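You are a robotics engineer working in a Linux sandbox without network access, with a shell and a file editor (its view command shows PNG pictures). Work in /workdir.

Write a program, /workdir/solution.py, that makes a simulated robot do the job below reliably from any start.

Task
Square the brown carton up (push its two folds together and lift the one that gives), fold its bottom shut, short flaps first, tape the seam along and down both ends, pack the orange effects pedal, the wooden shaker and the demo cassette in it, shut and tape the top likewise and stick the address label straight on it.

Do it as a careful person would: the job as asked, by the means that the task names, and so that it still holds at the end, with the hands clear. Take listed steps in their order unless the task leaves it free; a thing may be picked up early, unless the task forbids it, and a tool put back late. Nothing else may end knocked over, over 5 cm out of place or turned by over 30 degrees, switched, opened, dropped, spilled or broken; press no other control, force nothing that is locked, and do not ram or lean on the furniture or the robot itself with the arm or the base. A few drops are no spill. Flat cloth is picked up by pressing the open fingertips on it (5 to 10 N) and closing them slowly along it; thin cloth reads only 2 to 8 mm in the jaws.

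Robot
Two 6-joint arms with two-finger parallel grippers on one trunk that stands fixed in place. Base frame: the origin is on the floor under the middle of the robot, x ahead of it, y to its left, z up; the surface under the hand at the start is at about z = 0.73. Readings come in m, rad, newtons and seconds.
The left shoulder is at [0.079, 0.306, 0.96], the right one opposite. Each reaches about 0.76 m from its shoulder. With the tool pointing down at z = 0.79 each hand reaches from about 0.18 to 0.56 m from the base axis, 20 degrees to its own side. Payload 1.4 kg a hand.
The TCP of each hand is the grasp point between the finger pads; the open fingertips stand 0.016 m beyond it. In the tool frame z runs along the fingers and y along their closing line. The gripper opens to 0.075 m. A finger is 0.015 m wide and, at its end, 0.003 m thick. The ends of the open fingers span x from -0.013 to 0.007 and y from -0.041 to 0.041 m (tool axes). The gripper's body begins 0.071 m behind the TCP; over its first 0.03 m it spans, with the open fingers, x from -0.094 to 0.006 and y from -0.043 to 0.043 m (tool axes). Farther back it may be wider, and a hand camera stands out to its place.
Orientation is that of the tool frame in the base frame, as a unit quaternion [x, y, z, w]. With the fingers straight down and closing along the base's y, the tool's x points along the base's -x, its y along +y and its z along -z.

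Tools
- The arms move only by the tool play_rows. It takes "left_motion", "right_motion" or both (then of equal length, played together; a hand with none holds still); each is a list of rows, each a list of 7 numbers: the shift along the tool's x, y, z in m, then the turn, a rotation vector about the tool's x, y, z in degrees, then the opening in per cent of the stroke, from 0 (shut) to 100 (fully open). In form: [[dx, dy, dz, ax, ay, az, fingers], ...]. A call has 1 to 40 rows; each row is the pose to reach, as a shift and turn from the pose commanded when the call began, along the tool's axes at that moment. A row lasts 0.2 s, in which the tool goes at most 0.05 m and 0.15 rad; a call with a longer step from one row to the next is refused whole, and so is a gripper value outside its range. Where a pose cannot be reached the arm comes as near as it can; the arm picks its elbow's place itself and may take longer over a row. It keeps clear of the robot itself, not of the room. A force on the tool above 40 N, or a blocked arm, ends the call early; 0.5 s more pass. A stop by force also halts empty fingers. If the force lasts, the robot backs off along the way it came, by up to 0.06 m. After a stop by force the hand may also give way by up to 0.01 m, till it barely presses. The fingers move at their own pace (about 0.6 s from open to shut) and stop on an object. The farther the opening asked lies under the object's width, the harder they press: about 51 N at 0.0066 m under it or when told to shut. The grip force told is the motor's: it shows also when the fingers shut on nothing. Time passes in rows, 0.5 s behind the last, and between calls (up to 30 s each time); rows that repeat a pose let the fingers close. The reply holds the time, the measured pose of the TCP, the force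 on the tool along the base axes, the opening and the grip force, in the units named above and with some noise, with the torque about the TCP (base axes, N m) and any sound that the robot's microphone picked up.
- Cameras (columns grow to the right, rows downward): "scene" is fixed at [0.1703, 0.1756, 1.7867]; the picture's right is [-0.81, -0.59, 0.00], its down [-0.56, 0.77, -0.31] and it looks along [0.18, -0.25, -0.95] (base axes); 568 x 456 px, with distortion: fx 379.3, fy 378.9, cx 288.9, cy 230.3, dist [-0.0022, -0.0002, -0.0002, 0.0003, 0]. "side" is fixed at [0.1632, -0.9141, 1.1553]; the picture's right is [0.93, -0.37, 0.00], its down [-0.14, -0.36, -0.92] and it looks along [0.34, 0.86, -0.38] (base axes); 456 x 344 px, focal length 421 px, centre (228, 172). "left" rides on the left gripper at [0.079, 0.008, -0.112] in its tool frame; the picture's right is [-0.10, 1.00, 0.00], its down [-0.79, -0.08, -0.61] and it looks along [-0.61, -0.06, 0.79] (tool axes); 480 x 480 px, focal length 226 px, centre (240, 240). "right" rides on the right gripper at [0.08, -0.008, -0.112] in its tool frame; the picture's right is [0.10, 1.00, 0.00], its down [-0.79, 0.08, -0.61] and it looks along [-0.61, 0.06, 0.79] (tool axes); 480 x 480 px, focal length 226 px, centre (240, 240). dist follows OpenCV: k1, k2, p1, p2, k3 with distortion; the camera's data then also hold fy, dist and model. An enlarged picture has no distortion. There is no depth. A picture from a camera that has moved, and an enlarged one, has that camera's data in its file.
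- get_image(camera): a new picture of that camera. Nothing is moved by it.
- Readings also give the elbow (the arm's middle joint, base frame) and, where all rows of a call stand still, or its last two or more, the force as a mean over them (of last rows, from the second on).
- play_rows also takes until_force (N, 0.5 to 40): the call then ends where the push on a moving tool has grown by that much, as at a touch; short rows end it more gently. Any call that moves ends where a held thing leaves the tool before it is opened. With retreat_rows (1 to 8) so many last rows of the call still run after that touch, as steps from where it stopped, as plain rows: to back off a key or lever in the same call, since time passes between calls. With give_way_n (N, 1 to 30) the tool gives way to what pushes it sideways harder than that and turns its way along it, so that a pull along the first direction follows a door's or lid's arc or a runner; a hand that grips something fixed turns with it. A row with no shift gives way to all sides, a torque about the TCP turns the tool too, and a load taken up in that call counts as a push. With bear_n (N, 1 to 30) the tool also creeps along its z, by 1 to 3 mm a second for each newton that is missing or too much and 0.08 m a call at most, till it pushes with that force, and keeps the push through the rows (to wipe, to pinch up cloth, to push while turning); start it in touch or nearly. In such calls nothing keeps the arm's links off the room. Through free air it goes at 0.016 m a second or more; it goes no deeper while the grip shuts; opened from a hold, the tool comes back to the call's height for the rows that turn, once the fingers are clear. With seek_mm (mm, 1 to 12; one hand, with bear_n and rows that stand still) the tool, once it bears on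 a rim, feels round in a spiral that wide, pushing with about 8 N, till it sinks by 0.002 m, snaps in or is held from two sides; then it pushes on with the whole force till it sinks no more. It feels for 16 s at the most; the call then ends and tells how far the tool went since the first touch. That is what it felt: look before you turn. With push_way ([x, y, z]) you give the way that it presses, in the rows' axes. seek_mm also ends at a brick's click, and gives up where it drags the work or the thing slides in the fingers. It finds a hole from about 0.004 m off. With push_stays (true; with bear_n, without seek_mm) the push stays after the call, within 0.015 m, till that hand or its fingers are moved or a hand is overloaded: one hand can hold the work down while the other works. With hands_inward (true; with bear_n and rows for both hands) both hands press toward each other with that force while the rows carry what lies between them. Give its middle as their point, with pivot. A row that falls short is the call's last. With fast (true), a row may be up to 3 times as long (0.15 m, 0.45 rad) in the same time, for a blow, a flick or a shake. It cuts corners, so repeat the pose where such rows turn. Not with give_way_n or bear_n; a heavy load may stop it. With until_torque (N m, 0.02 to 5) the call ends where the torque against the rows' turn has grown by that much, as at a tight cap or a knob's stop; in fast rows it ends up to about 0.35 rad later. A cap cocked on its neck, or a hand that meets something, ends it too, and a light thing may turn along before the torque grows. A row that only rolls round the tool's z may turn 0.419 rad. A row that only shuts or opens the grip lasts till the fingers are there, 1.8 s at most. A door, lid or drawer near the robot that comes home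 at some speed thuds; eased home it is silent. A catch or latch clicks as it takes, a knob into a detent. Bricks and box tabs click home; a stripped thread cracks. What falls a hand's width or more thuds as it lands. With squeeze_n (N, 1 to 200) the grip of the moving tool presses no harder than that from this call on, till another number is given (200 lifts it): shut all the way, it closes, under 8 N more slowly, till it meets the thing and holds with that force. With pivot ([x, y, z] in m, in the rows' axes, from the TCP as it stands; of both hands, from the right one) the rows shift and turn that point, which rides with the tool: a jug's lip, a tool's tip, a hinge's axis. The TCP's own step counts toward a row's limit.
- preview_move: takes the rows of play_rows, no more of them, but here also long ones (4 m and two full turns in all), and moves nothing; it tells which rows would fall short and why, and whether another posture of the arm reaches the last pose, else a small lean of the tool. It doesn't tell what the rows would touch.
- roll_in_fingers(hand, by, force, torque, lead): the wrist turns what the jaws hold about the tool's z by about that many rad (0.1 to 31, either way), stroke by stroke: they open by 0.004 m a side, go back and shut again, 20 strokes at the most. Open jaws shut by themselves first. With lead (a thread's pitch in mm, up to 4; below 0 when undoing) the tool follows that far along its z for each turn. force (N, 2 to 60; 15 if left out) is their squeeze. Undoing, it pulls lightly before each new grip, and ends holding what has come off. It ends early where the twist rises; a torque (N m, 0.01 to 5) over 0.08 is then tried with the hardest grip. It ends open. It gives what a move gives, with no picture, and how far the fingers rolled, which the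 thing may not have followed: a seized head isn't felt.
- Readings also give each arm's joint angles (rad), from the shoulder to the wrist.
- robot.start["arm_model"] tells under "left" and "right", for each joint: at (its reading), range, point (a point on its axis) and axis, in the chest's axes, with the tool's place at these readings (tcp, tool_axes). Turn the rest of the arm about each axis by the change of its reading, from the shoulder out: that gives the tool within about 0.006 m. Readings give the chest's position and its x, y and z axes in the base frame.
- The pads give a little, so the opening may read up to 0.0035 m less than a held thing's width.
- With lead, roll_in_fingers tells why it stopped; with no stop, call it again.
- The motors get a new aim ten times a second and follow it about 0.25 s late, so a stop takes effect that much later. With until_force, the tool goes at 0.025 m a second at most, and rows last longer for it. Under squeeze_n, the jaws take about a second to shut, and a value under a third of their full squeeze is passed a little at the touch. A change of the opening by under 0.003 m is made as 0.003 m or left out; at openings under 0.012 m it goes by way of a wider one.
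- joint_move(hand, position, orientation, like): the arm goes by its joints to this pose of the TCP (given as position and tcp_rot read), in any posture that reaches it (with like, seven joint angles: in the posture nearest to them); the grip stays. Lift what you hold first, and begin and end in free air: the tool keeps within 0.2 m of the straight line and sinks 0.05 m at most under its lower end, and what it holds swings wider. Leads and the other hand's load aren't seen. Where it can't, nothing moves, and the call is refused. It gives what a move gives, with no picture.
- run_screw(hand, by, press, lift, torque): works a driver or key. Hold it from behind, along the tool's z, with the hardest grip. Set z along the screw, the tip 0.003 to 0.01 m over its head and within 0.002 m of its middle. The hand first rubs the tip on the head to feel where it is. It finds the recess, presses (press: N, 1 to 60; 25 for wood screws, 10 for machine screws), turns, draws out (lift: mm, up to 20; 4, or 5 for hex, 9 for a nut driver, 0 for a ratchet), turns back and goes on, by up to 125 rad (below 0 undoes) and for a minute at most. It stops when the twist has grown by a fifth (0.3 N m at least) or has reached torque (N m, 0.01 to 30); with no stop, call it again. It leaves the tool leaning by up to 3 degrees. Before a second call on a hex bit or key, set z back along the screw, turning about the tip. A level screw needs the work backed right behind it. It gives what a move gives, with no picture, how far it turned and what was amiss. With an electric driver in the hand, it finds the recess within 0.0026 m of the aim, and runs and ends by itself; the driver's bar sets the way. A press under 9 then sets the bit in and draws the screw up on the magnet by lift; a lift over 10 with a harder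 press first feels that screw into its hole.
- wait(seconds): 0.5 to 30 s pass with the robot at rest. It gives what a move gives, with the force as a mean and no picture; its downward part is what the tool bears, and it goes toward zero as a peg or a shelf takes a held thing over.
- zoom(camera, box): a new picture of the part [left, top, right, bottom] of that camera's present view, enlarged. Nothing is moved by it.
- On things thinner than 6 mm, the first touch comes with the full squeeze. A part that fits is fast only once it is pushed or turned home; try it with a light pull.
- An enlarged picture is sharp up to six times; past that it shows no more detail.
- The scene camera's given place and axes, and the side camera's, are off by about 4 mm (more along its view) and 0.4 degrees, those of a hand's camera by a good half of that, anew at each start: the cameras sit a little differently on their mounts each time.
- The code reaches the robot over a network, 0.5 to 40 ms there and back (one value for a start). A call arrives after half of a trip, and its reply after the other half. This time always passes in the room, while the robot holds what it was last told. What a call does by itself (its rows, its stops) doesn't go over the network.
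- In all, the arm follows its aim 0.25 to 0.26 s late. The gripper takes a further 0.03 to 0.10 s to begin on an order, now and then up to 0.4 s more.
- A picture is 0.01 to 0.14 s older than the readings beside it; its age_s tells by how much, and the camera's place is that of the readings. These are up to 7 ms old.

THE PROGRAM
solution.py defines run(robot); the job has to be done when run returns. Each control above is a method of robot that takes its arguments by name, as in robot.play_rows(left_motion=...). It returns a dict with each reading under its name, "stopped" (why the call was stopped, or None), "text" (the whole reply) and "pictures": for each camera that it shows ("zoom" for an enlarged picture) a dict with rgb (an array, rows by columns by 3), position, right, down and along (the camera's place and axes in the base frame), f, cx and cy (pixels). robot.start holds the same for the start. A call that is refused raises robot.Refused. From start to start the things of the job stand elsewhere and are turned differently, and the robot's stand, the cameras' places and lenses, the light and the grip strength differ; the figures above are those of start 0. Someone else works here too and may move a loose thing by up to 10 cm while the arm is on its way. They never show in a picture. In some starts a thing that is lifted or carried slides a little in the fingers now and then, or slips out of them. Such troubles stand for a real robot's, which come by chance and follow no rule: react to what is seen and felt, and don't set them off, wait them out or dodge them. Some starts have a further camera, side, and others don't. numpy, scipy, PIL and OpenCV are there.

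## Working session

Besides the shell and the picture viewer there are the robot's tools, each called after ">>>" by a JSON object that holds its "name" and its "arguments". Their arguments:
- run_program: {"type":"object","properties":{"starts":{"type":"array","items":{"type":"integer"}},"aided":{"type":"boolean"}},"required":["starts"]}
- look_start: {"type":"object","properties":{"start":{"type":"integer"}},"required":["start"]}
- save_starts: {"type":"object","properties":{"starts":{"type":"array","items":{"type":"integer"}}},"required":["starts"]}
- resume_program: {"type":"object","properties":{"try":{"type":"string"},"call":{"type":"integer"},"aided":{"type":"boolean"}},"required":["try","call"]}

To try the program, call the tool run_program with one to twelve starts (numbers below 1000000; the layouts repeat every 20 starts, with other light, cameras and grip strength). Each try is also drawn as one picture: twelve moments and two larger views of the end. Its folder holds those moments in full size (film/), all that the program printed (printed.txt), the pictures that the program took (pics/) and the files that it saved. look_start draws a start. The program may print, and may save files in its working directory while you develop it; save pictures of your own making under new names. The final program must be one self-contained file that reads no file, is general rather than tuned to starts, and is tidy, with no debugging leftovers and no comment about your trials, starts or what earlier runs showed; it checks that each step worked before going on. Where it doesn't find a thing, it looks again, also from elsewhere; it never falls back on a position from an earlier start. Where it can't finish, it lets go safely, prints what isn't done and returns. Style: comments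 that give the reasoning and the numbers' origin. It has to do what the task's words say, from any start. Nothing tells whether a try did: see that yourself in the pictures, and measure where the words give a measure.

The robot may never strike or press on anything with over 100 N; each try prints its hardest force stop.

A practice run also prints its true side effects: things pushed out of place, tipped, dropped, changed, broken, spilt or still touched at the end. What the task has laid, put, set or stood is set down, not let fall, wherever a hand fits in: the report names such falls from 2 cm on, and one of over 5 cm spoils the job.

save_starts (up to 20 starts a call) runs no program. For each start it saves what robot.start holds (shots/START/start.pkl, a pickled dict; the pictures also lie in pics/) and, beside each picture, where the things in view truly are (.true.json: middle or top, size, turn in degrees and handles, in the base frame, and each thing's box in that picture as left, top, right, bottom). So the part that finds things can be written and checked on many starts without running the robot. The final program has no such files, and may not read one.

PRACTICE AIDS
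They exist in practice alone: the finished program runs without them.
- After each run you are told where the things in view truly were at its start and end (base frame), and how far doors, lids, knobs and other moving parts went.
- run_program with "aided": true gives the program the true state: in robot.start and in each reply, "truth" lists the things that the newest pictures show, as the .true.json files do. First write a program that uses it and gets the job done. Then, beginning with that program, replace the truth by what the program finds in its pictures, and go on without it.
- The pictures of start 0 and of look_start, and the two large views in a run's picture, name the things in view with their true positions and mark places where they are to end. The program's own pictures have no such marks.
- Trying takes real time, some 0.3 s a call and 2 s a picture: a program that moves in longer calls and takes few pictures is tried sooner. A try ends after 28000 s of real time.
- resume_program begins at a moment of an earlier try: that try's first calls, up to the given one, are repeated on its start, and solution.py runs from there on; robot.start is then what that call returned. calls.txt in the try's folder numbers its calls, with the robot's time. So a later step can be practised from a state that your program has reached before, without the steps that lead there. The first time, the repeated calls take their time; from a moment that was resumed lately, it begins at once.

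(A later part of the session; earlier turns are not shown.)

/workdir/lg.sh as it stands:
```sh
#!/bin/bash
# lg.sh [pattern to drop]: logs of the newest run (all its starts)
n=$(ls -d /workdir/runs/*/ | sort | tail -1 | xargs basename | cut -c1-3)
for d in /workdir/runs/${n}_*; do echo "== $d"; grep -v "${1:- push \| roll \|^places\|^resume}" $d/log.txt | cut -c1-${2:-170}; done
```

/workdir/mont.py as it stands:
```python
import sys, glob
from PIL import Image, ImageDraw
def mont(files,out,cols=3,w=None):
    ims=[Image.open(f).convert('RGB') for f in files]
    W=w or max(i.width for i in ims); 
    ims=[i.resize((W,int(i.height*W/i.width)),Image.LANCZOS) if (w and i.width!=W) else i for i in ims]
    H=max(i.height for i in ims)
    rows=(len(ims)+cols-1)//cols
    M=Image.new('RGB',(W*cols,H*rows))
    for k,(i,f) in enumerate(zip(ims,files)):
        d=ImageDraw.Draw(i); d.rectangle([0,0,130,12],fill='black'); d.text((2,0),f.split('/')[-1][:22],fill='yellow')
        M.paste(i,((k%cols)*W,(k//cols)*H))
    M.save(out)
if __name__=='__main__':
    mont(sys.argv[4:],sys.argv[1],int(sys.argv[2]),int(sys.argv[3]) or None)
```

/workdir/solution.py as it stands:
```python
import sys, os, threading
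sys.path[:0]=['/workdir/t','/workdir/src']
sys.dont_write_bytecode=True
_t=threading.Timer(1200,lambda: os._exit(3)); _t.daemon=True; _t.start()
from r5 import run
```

```bash
cd /workdir; ./lg.sh; d=runs/083_start5; python3 mont.py v/a.png 3 480 $d/in_*.png $d/pk*.png 2>&1 | tail -1
```

```text
== /workdir/runs/083_start5
[341 t=546]   !! ["right hand out of reach, approached as far as the arm can: row 23 (row 23: the arm would meet the robot's body; short by 0.007 m and 0.017 rad)"]
confirm effects pedal -0.0 [-8.7  4.7  2.9]
confirm effects pedal 0.0 [-16.   8.   5.]
confirm effects pedal 0.0 [-16.   8.   5.]
confirm effects pedal 0.0 [-16.   8.   5.]
confirm effects pedal 0.0 [-16.   8.   5.]
Traceback (most recent call last):
  File "/workdir/t/dbg.py", line 79, in stages
    try: s(b)
         ~^^^
  File "/workdir/t/r5.py", line 12, in f
    def f(b): b.pack(b.things[name]); inside(b,name[:3]); b.track()
              ~~~~~~^^^^^^^^^^^^^^^^
  File "/workdir/src/o_pack.py", line 14, in pack
    self.fetch(thing, uses(thing))
    ~~~~~~~~~~^^^^^^^^^^^^^^^^^^^^
  File "/workdir/src/j_handle.py", line 265, in fetch
    raise Failed(f"the {thing.name} could not be taken")
a_base.Failed: the effects pedal could not be taken

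[380 t=567] peek failed th=88 bbf=90 fbf=90 lbf=90 [0.472, -0.07, 0.856] -56 90
FileNotFoundError: [Errno 2] No such file or directory: 'runs/083_start5/in_*.png'
```

```bash
cd /workdir; d=runs/083_start5; ls $d/pics | head -20; ls $d/film | head -20; tail -3 runs/078_start5/log.txt | cut -c1-200; python3 mont.py v/a.png 3 480 $(ls $d/pics/*right*.png | head -2) $d/pk380.png $(ls $d/film/*.png | head -2) runs/078_start5/trk339.png
```

```text
395_right.json
395_right.png
396_zoom.json
396_zoom.png
397_zoom.json
397_zoom.png
403_right.json
403_right.png
404_zoom.json
404_zoom.png
405_zoom.json
405_zoom.png
411_right.json
411_right.png
412_zoom.json
412_zoom.png
413_zoom.json
413_zoom.png
420_right.json
420_right.png
00_325s.png
01_342s.png
02_363s.png
03_383s.png
04_405s.png
05_428s.png
06_452s.png
07_476s.png
08_504s.png
09_531s.png
10_560s.png
11_567s.png
[334 t=528]   !! stopped in row 8 (right hand): the held thing left the tool; the commanded pose is now the measured one
[338 t=537] track 0.97 [  0.43   -0.166 -53.505] 89 [0. 0. 0. 0.] | true th=88  [0.491, -0.12, 0.783] -54 90 err [ 1. -2. -0.] 0.5
MARK stand2 call 339 t=539 real 27
```

View /workdir/v/a.png

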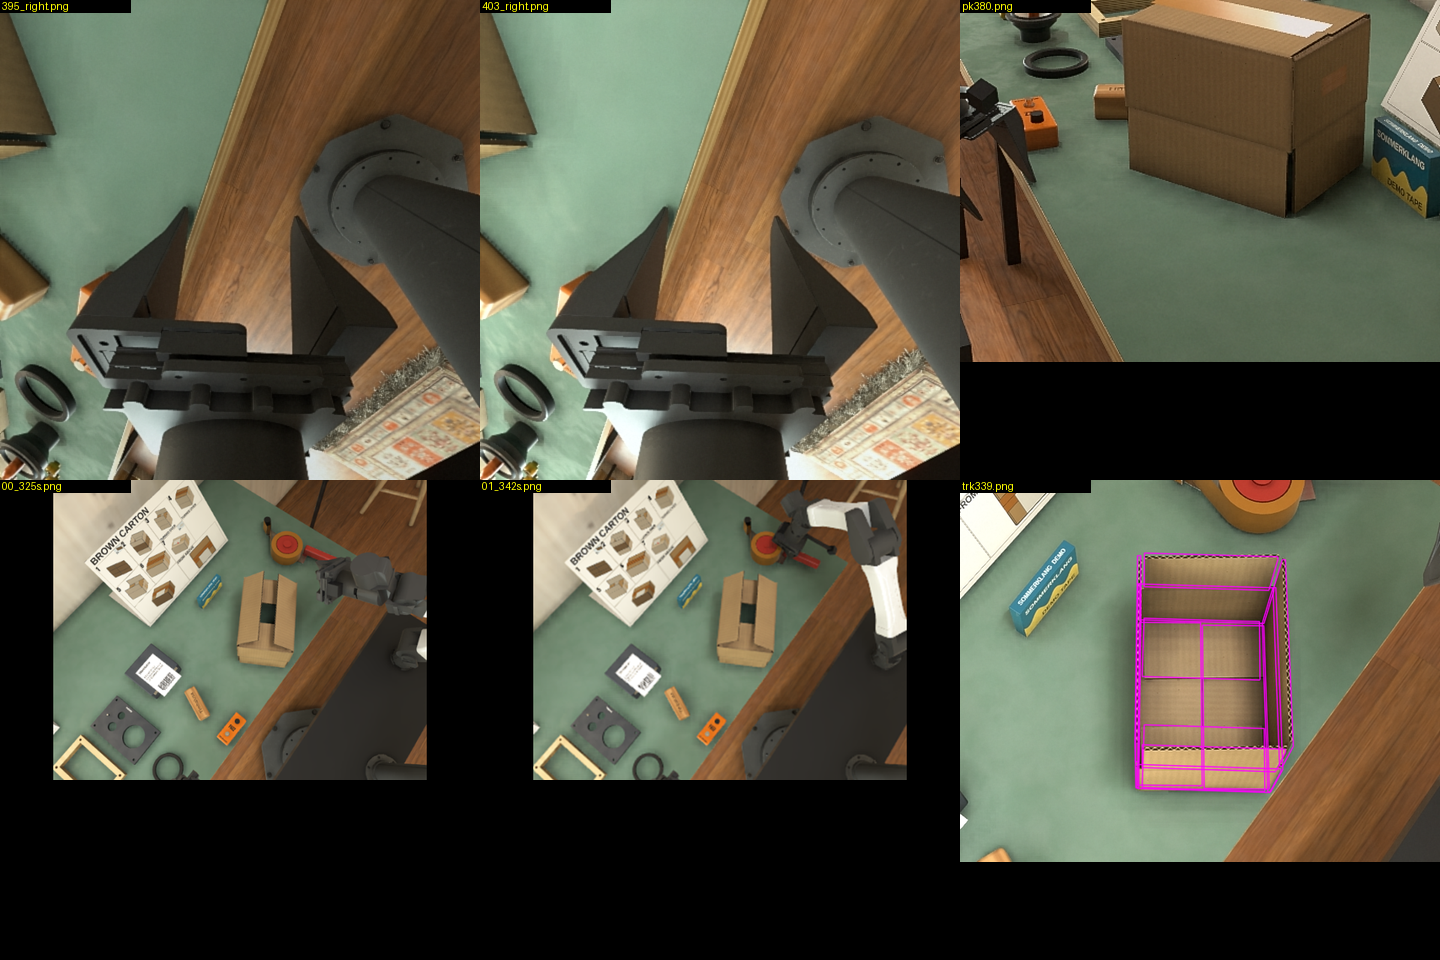

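```bash
cd /workdir; d=runs/083_start5; python3 mont.py v/a.png 3 480 $d/film/0[7-9]*.png; sed -n '312,340p' runs/078_start5/calls.txt | cut -c1-60 | tr '\n' ';'; sed -n '48,66p' runs/078_start5/log.txt | cut -c1-150; grep -n "def side\|def lay" -A32 dev/x_s.py | head -60
```

```text
312 493.5 s play_rows;313 494.5 s play_rows;314 495.4 s play_rows;315 496.5 s play_rows;316 496.6 s zoom;317 497.4 s play_rows;318 498.5 s play_rows;319 498.6 s zoom;320 499.9 s play_rows;321 501.0 s play_rows;322 502.3 s play_rows;323 502.3 s zoom;324 504.7 s play_rows;325 507.3 s play_rows;326 507.3 s zoom;327 508.8 s wait;328 516.0 s play_rows;329 520.2 s play_rows;330 521.7 s play_rows;331 522.7 s play_rows;332 523.6 s play_rows;333 526.5 s play_rows;334 528.5 s play_rows;335 530.9 s play_rows;336 534.0 s play_rows;337 537.2 s play_rows;338 537.2 s zoom;339 538.6 s wait;[307 t=474] track 0.99 [  0.436  -0.161 -58.32 ] 89 [90. 90. 90. 90.] | true th=88 bbf=90 fbf=90 rbf=90 ftf=2 [0.371, -0.201, 0.856] -58 90 err [-1.  
MARK tape call 308 t=476 real 148
lay left 1.48
lay right -0.53
arrange 0 0.64 1.31 [1.0, 1.0, 1.0, 1.0, 0.64, 1.0]
[316 t=496] peek lay 3 th=88 bbf=90 fbf=90 lbf=90 rbf=90 [0.409, -0.178, 0.948] -63 177
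[319 t=498] peek lay 5 th=88 bbf=90 fbf=90 lbf=90 rbf=90 [0.412, -0.179, 0.92] -63 160
[323 t=502] peek lay 8 th=88 bbf=90 fbf=90 lbf=90 rbf=90 [0.478, -0.139, 0.885] -58 180
[326 t=507] track 0.97 [  0.476  -0.137 -58.326] 89 [0. 0. 0. 0.] | true th=88 bbf=90 fbf=90 lbf=90 rbf=90 [0.477, -0.139, 0.885] -58 180 err [ 0. -1.
MARK lay call 327 t=509 real 27
places [  0.46  -0.16 -50.  ] [1.43 1.21]
arrange 47 1.0 1.6 [1.0, 1.0, 1.0, 1.0, 1.0, 1.0]
stand [  0.44  -0.16 -54.  ] -1 0 0.0 14
[334 t=528]   !! stopped in row 8 (right hand): the held thing left the tool; the commanded pose is now the measured one
[338 t=537] track 0.97 [  0.43   -0.166 -53.505] 89 [0. 0. 0. 0.] | true th=88  [0.491, -0.12, 0.783] -54 90 err [ 1. -2. -0.] 0.5
MARK stand2 call 339 t=539 real 27
10:def lay(b,S):
11-    K=S.K; E={'left':-1,'right':1}; u_,v_=K.R[:,0],K.R[:,1]
12-    piv=vec(0,-0.042,0.14); p0=K(piv); rad=np.hypot(0.12,0.14); 
13-    edge=K(0,-0.075,0); arc=lambda a,dz=0: edge+turn(u_,-a)@K.R@vec(0,-0.12,0.14)+dz*UP
14-    way=[p0,p0+0.02*UP,p0+0.04*UP,p0+0.06*UP+0.02*v_,arc(60,0.025),arc(60,-0.002),arc(70,-0.003),arc(80,-0.003),arc(90,-0.004)]
15-    R={}
16-    for h,e in E.items():
17-        Rs=K.R@turn(Y,e*90)@ENDS; wall=Block('wall',Pose(K(0,0,0.15),K.R),(0.216,0.4,0.4))
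18-        Ps,sc=smoothest([b.options(h,tipped(p+e*0.108*u_,Rs),B,[wall],0,liking=0.3*np.abs(Rs[:,:,2]@u_)) for p in way],weight=2)
19-        R[h]=[Q.R for Q in Ps]; log(h,sc,[np.round(K.R.T@Q.R[:,2],2).tolist() for Q in Ps[::4]],np.round(K.R.T@Ps[0].R[:,0],2))
20-    near=lambda p: int(np.argmin([np.linalg.norm(p-w) for w in way]))
21-    P=lambda h,p,out=0: tipped(p+E[h]*(0.108+out)*u_,R[h][near(p)])
22-    b.move({h:[0] for h in HANDS})
23-    for h in HANDS: b.travel(h,P(h,p0+0.02*UP,0.03),B+boxblock(K,RIM,0))
24-    at=lambda h,p,F,w=0.4: push(b,h,P(h,p),-E[h]*F*u_+w*UP)
25-    def show(tag,p):
26-        look(b,'side',p,0.2); C=cpose(b)
27-        if C: log(tag,'c',np.round(K.inv()(C.p)*1000),'rot',np.round(rotvec(K.R.T@C.R)/DEG),'tips',[np.round(C.inv()(b.pose(h)(0,0,TIP))*1000) for h in HANDS],b.force('left')@K.R//0.1*0.1,b.force('right')@K.R//0.1*0.1)
28-    b.move({h:[P(h,p0,0.012),at(h,p0,2,0),at(h,p0,FS,0)] for h in HANDS},speed=0.04,hold=2); show('squeezed',p0)
29-    for k,p in enumerate(way[1:]):
30-        b.move({h:at(h,p,FS) for h in HANDS},speed=0.06); show(k,p)
31-    b.move({h:[P(h,p),P(h,p+0.02*UP,0.03)] for h in HANDS},speed=0.05); show('free',p)
32-    for h in HANDS: b.travel(h,HOME[h],B+[Block('c',Pose(K(0,0.015,0.078),K.R),(0.22,0.2,0.16))])
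33-STEPS=STEPS[:-1]+[lay]
34-def run(robot): stages(robot,STEPS)
```

View /workdir/v/a.png

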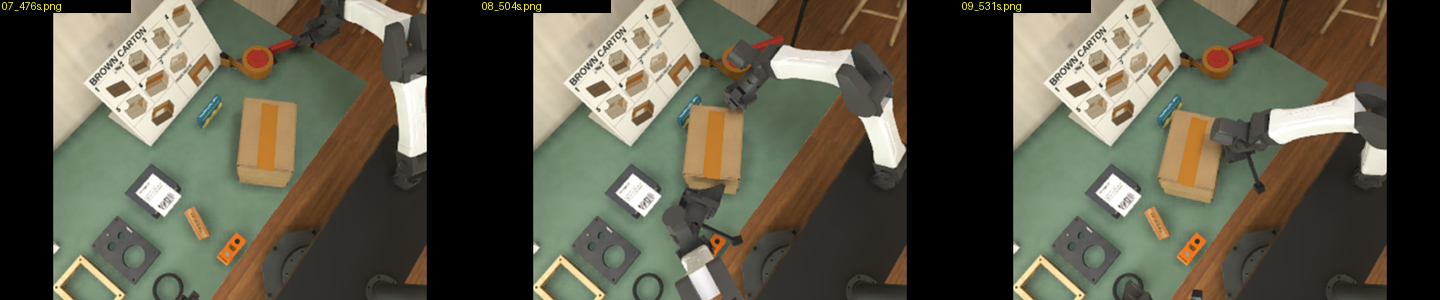

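```bash
cd /workdir; ls src t; wc -c src/*.py; cat go.sh lg.sh pk.sh
```

```text
src:
a_base.py
b_body.py
c_space.py
d_sight.py
e_sizes.py
f_look.py
g_things.py
h_survey.py
j_handle.py
k_open.py
l_fold.py
m_tape.py
n_turn.py
o_pack.py

t:
a1.py
a2.py
a3.py
ckl.py
dbg.py
e1.py
e2.py
e3.py
off.py
offp.py
p1.py
p10.py
p11.py
p2.py
p3.py
p4.py
p5.py
p6.py
p7.py
p8.py
p9.py
q1.py
q2.py
q3.py
q4.py
r1.py
r2.py
r3.py
r4.py
r5.py
s1.py
s2.py
s3.py
s4.py
v1.py
v2.py
  8545 src/a_base.py
  6816 src/b_body.py
 12336 src/c_space.py
  5695 src/d_sight.py
   945 src/e_sizes.py
  9465 src/f_look.py
 13386 src/g_things.py
  7666 src/h_survey.py
 15687 src/j_handle.py
 10772 src/k_open.py
  8534 src/l_fold.py
 12624 src/m_tape.py
  5153 src/n_turn.py
  2560 src/o_pack.py
120184 total
#!/bin/bash
# go.sh module [seconds] : make solution.py a stub that runs t/<module>.run, with a watchdog
cat > /workdir/solution.py <<EOT
import sys, os, threading
sys.path[:0]=['/workdir/t','/workdir/src']
sys.dont_write_bytecode=True
_t=threading.Timer(${2:-1500},lambda: os._exit(3)); _t.daemon=True; _t.start()
from $1 import run
EOT
#!/bin/bash
# lg.sh [pattern to drop]: logs of the newest run (all its starts)
n=$(ls -d /workdir/runs/*/ | sort | tail -1 | xargs basename | cut -c1-3)
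for d in /workdir/runs/${n}_*; do echo "== $d"; grep -v "${1:- push \| roll \|^places\|^resume}" $d/log.txt | cut -c1-${2:-170}; done
#!/bin/bash
# pk.sh run cols width tag... : montage of the peek pictures whose log line matches
d=/workdir/runs/$1; cols=$2; w=$3; shift 3
python3 - "$d" "$cols" "$w" "$@" <<'P'
import sys,re,os,glob,subprocess
d,cols,w=sys.argv[1:4]; out=[]
for l in open(d+'/peeks.txt'):
    n,tag=l.strip().split(' ',1)
    if any(re.search(t,tag) for t in sys.argv[4:]): out.append(f'{d}/pk{n}.png')
subprocess.run(['python3','/workdir/mont.py','/workdir/v/a.png',cols,w]+out)
P
```

```bash
cd /workdir; cat src/a_base.py src/b_body.py src/e_sizes.py
```

```text
import copy
import itertools
import re

import cv2
import numpy as np
from scipy import ndimage, optimize
from scipy.spatial import KDTree
from scipy.spatial.transform import Rotation

UP = np.array([0.0, 0.0, 1.0])
DEG = np.pi / 180
HANDS = ("left", "right")
BENCH = 0.73  # the bench's top. The arms are calibrated against it, so it is exact in the frame used here.


class Failed(Exception):
    """A step did not work and could not be put right."""


class Slipped(Failed):
    """What a hand held has left it."""


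def vec(*values):
    return np.array(values, float)


def xyz(x, y, z):
    """Points from coordinates, each a number or an array."""
    return np.stack(np.broadcast_arrays(x, y, z), -1).astype(float)


def dot(a, b):
    return np.sum(a * b, axis=-1)


def unit(v):
    v = np.asarray(v, float)
    return v / np.linalg.norm(v, axis=-1, keepdims=True)


def turn(axis, degrees):
    """Rotation matrices about an axis; `degrees` may be an array."""
    return Rotation.from_rotvec(unit(axis) * np.asarray(degrees, float)[..., None] * DEG).as_matrix()


def rotvec(matrix):
    return Rotation.from_matrix(matrix).as_rotvec()


def sin(degrees):
    return np.sin(np.asarray(degrees) * DEG)


def cos(degrees):
    return np.cos(np.asarray(degrees) * DEG)


def heading(degrees):
    return np.stack([cos(degrees), sin(degrees), 0 * cos(degrees)], -1)


def bearing(v):
    return np.arctan2(v[..., 1], v[..., 0]) / DEG


def wrap(degrees, period=360.0):
    return (degrees + period / 2) % period - period / 2


class Pose:
    """A rigid frame, or a stack of them: origin p and axes R (as columns)."""

    def __init__(self, p=(0, 0, 0), R=None):
        p, R = np.array(p, float), np.eye(3) if R is None else np.array(R, float)
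        self.p, self.R = p + 0 * R[..., 0], R + 0 * p[..., None]

    @staticmethod
    def stack(poses):
        return Pose([pose.p for pose in poses], [pose.R for pose in poses])

    def __getitem__(self, index):
        return Pose(self.p[index], self.R[index])

    def __mul__(self, other):
        return Pose(self.p + (self.R @ other.p[..., None])[..., 0], self.R @ other.R)

    def __call__(self, *point):
        """Points given in this frame, in the parent frame."""
        points = np.asarray(point[0] if len(point) == 1 else point, float)
        origin = self.p[..., None, :] if self.p.ndim > 1 and points.ndim > 1 else self.p
        return points @ self.R.swapaxes(-1, -2) + origin

    def inv(self):
        back = self.R.swapaxes(-1, -2)
        return Pose(-(back @ self.p[..., None])[..., 0], back)

    def moved(self, shift):
        return Pose(self.p + shift, self.R)

    def turned(self, axis, degrees, about=None):
        about = self.p if about is None else about
        R = turn(axis, degrees)
        return Pose(about + R @ (self.p - about), R @ self.R)

    def toward(self, other, share):
        part = Rotation.from_rotvec(share * rotvec(other.R @ self.R.T)).as_matrix()
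        return Pose(self.p + share * (other.p - self.p), part @ self.R)

    def gap(self, other):
        """Distance (m) and angle (rad) to another pose."""
        return np.linalg.norm(other.p - self.p), np.linalg.norm(rotvec(other.R @ self.R.T))


def flat_pose(x, y, degrees):
    return Pose(xyz(x, y, BENCH), turn(UP, degrees))


def slight(error, about):
    """The motion by a shift and a rotation vector (six numbers) about a point."""
    return Pose(about + error[:3], Rotation.from_rotvec(error[3:]).as_matrix()) * Pose(-about)


def aim(along, camera_side):
    """Tool axes with the fingers along `along` and the camera (tool x) toward `camera_side`."""
    z = unit(along)
    x = unit(camera_side - z * dot(camera_side, z)[..., None])
    return np.stack([x, np.cross(z, x), z + 0 * x], -1)


def grid(*axes):
    """Every combination of these values, as one array for each."""
    return [values.ravel() for values in np.meshgrid(*map(np.atleast_1d, axes), indexing="ij")]


class Kinematics:
    """One arm's geometry, read from robot.start["arm_model"], for its six real joints.

    The arm is a yaw joint, three pitch joints in one plane, a wrist yaw and a roll,
    so a pose can be solved in closed form. All methods take stacks too.
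    """

    REAL = [0, 1, 3, 4, 5, 6]
    STIFFNESS = vec(80, 80, 80, 10, 10, 10)  # N m/rad: reported joint torque over joint lag

    def __init__(self, model, chest):
        self.zero = np.array(model["at"])[self.REAL]
        self.low, self.high = np.array(model["range"])[self.REAL].T
        self.points = chest(np.array(model["point"])[self.REAL])
        self.axes = unit(np.array(model["axis"])[self.REAL] @ chest.R.T)
        self.tool = chest * Pose(model["tcp"], Rotation.from_matrix(np.array(model["tool_axes"]).T).as_matrix())
        base, shoulder, elbow, pitch, yaw, roll = self.points
        self.base = vec(base[0], base[1], shoulder[2])
        self.mirror = np.sign(self.axes[0, 2])
        self.offset = np.linalg.norm(shoulder - self.base)
        self.upper, self.fore = np.linalg.norm(elbow - shoulder), np.linalg.norm(pitch - elbow)
        outward = np.cross(self.axes[1], UP)
        self.crank = np.arctan2((pitch - elbow) @ outward, (pitch - elbow)[2]) - self.zero[1] - self.zero[2]
        wrist = roll + self.axes[5] * ((yaw - roll) @ self.axes[5])
        self.link = np.linalg.norm(wrist - pitch)
        self.wrist = self.tool.inv()(wrist)
        self.offsets, self.mount = np.zeros(6), Pose()

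    def corrected(self, error):
        """This arm with its joints' zeros off by error[:6] and its base moved by error[6:]."""
        arm = copy.copy(self)
        arm.offsets, arm.mount = error[:6], slight(error[6:], self.base)
        return arm

    def chain(self, q):
        """The tool's pose, and a point on and the direction of each joint's axis."""
        angles = (np.asarray(q) + self.offsets - self.zero) / DEG
        none = 0 * angles[..., :1]
        frame = Pose(self.mount.p + none, self.mount.R + none[..., None])
        points, axes = [], []
        for i, (point, axis) in enumerate(zip(self.points, self.axes)):
            points.append(frame(point))
            axes.append(frame.R @ axis)
            R = frame.R @ turn(axis, angles[..., i])
            frame = Pose(points[-1] - R @ point, R)
        return frame * self.tool, np.stack(points, -2), np.stack(axes, -2)

    def solve(self, goal):
        """Joint angles for a pose, and how far the nearest joint is from its stop (rad; below 0: out of reach)."""
        goal = self.mount.inv() * goal
        w = goal(self.wrist) - self.base
        radius = np.hypot(w[..., 0], w[..., 1])
        out, side = heading(bearing(w)), heading(bearing(w) + 90)
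        x, z = goal.R[..., 0], goal.R[..., 2]
        pitch = np.arctan2(dot(z, out), z[..., 2]) % (2 * np.pi)
        r, h = radius - self.offset - self.link * np.sin(pitch), w[..., 2] - self.link * np.cos(pitch)
        reach = np.hypot(r, h)
        cosine = (reach ** 2 - self.upper ** 2 - self.fore ** 2) / (2 * self.upper * self.fore)
        bend = np.arccos(np.clip(cosine, -1, 1))
        shoulder = np.arctan2(r, h) - np.arctan2(self.fore * np.sin(bend), self.upper + self.fore * np.cos(bend))
        elbow = bend - self.crank
        normal = out * np.cos(pitch)[..., None] - UP * np.sin(pitch)[..., None]
        q = np.stack([self.mirror * bearing(w) * DEG, shoulder, elbow, pitch - shoulder - elbow,
                      np.arccos(np.clip(self.mirror * dot(z, side), -1, 1)),
                      self.mirror * np.arctan2(dot(np.cross(normal, x), z), dot(normal, x))], -1) - self.offsets
        # A stretched elbow counts as a stop too: 0.3 rad of bend is 6 mm short of full reach.
        stretch = np.where(cosine < 1, bend - 0.3, -0.3 - 5 * (reach - self.upper - self.fore))
        return q, np.minimum(np.minimum(q - self.low, self.high - q).min(-1), stretch)

    def pushing(self, pose, *loads):
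        """The command that leaves the soft joints at `pose` while they exert each (force, point) of `loads`."""
        q = self.solve(pose)[0]
        reached, points, axes = self.chain(q)
        torque = sum(dot(np.cross(axes, at[..., None, :] - points), force[..., None, :]) for force, at in loads)
        return self.chain(q + torque / self.STIFFNESS)[0] * reached.inv() * pose

    def strength(self, pose):
        """How hard the fingers can press down at a pose: the robot takes an arm that lags by 0.1 m for blocked."""
        return 0.92 / np.linalg.norm(self.pushing(pose, (-10 * UP, pose.p)).p - pose.p, axis=-1)
from a_base import *

# Each hand's camera in its tool frame, from the robot's description.
CAMERA = {hand: Pose((0.0795, 0.008 * side, -0.112), aim(vec(-0.61, -0.06 * side, 0.79), vec(-0.1 * side, 1, 0)))
          for hand, side in zip(HANDS, (1, -1))}


class View:
    """A picture with its camera: maps between pixels and the base frame."""

    def __init__(self, data, correction=Pose()):
        self.rgb = np.ascontiguousarray(data["rgb"])
        self.size = vec(*self.rgb.shape[1::-1])
        self.given = Pose(data["position"], aim(data["along"], np.array(data["right"], float)))
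        self.pose = correction * self.given
        self.f = vec(data["f"], data.get("fy", data["f"]))
        self.c = vec(data["cx"], data["cy"])
        self.dist = np.array(data.get("dist", np.zeros(5)), float)

    def pixel(self, points):
        d = (points - self.pose.p) @ self.pose.R
        xy = d[..., :2] / np.maximum(d[..., 2:], 1e-3)
        if self.dist.any():
            k1, k2, p1, p2, k3 = self.dist
            x, y = xy[..., 0], xy[..., 1]
            r2 = np.minimum(x * x + y * y, 1.5)
            radial = 1 + r2 * (k1 + r2 * (k2 + r2 * k3))
            xy = np.stack([x * radial + 2 * p1 * x * y + p2 * (r2 + 2 * x * x),
                           y * radial + p1 * (r2 + 2 * y * y) + 2 * p2 * x * y], -1)
        return xy * self.f + self.c - 0.5

    def ray(self, pixels):
        xy = (np.asarray(pixels, float) + 0.5 - self.c) / self.f
        if self.dist.any():
            xy = cv2.undistortPoints(xy.reshape(-1, 1, 2), np.eye(3), self.dist).reshape(xy.shape)
        return np.concatenate([xy, np.ones_like(xy[..., :1])], -1) @ self.pose.R.T

    def hit(self, pixels, z):
        """Where the pixels' rays meet the level z."""
        d = self.ray(pixels)
        return self.pose.p + d * ((z - self.pose.p[2]) / d[..., 2:])


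class Body:
    """The robot's controls in absolute, corrected poses. Keeps track of the commanded pose of each hand.

    `read` is each arm as its motors tell it, `arm` as it truly is; they are alike until the calibration.
    """

    def __init__(self, robot):
        self.robot = robot
        self.state = dict(robot.start)
        chest = Pose(self.state["chest position"], np.array(self.state["chest axes"]).T)
        self.read = {h: Kinematics(robot.start["arm_model"][h], chest) for h in HANDS}
        self.arm = dict(self.read)
        self.mounts = {camera: Pose() for camera in HANDS + ("scene",)}  # how each camera is off
        self.cmd = {h: self.pose(h) for h in HANDS}
        self.grip = {h: 0.075 for h in HANDS}

    def call(self, name, **arguments):
        reply = getattr(self.robot, name)(**arguments)
        self.state.update(reply)
        return reply

    def joints(self, hand):
        return np.array(self.state[hand + "_joint angles"])[Kinematics.REAL]

    def correction(self, hand, q, mount=Pose()):
        """The motion from where the tool (or what is mounted on it) is read at these angles to where it is."""
        return self.arm[hand].chain(q)[0] * mount * self.read[hand].chain(q)[0].inv()

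    def pose(self, hand):
        told = Pose(self.state[hand + "_position"], Rotation.from_quat(self.state[hand + "_tcp_rot"]).as_matrix())
        return self.correction(hand, self.joints(hand)) * told

    def force(self, hand):
        return np.array(self.state[hand + "_force"])

    def width(self, hand):
        return self.state[hand + "_grip_width"]

    def view(self, camera, data):
        mount = self.mounts[camera]
        return View(data, self.correction(camera, self.joints(camera), mount) if camera in HANDS else mount)

    def wait(self, seconds=0.5):
        self.call("wait", seconds=seconds)

    def move(self, paths, speed=0.15, spin=35.0, hold=0, **options):
        """Lead the hands through their lists of poses (m/s, degrees/s); both keep in step.

        A number in a list is a new opening in m. Returns why the move was stopped, or None.
        """
        paths = {h: list(p) if isinstance(p, (list, tuple)) else [p] for h, p in paths.items()}
        now = {h: (self.cmd[h], self.grip[h]) for h in paths}
        rows = []
        for k in range(max(len(p) for p in paths.values())):
            goal, count = dict(now), 1
            for h, path in paths.items():
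                if k < len(path) and isinstance(path[k], Pose):
                    goal[h] = (path[k], now[h][1])
                    far, angle = now[h][0].gap(path[k])
                    # A row lasts 0.2 s and may go 0.05 m and 0.15 rad, of which the correction may take a little.
                    count = max(count, int(np.ceil(max(far / min(0.2 * speed, 0.045),
                                                       angle / min(0.2 * spin * DEG, 0.135)) - 1e-6)))
                elif k < len(path):
                    goal[h] = (now[h][0], float(np.clip(path[k], 0, 0.075)))
            rows += [{h: (now[h][0].toward(goal[h][0], i / count), goal[h][1]) for h in paths}
                     for i in range(1, count + 1)]
            now = goal
        rows += [now] * hold
        for first in range(0, len(rows), 40):
            stopped = self.play(rows[first:first + 40], options)
            if stopped:
                return stopped
        return None

    def glide(self, paths, **options):
        """A move that nothing should stop."""
        stopped = self.move(paths, **options)
        if stopped:
            raise (Slipped if "held thing" in stopped else Failed)(f"a move was stopped: {stopped}")

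    def play(self, rows, options):
        motions = {}
        for h in rows[0]:
            poses = Pose.stack([self.cmd[h]] + [row[h][0] for row in rows])
            told = self.correction(h, self.arm[h].solve(poses)[0]).inv() * poses
            steps = told[0].inv() * told[1:]
            openings = [row[h][1] / 0.00075 for row in rows]
            motions[h + "_motion"] = np.column_stack([steps.p, rotvec(steps.R) / DEG, np.clip(openings, 0, 100)]).tolist()
        reply = self.call("play_rows", **motions, **options)
        stopped = reply["stopped"]
        found = re.search(r"row (\d+)", stopped or "")
        k = min(int(found.group(1)), len(rows)) - 1 if found else len(rows) - 1
        for h in rows[0]:
            start, (end, self.grip[h]) = rows[k - 1][h][0] if k else self.cmd[h], rows[k][h]
            if stopped and "now the measured one" in reply["text"]:
                end = self.pose(h)
            elif stopped:
                # The command is left on the stopped row's line, as far along as the tool got.
                line = end.p - start.p
                share = (self.pose(h).p - start.p) @ line / max(line @ line, 1e-8)
                end = start.toward(end, float(np.clip(share, -3, 1)))
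            self.cmd[h] = end
        return stopped
from d_sight import *

# The carton, measured on pictures of it: half the distance between its walls' mid-planes, the card's thickness.
LONG, SHORT, CARD = 0.1067, 0.0767, 0.0033
# Half the height of the walls: to the hinges of the long flaps, and to those of the short ones. The flaps' length.
RIM, LOW_RIM, FLAP = 0.051, 0.047, 0.0755

# The flat carton in the frame of its lowest wall (x from fold to fold, y toward its top flaps): four walls with flaps.
FLAT = [span(xs, (-half, half), zs).corners()
        for (x0, x1), rim, inset, zs in (((-0.105, 0.105), RIM, 0.002, (0, 0.0033)),
                                         ((0.105, 0.255), LOW_RIM, 0.004, (0.001, 0.0065)),
                                         ((-0.105, 0.045), LOW_RIM, 0.004, (0.0045, 0.009)),
                                         ((0.045, 0.255), RIM, 0.002, (0.009, 0.0123)))
        for xs, half in (((x0, x1), rim), ((x0 + inset, x1 - inset), rim + FLAP))]
```

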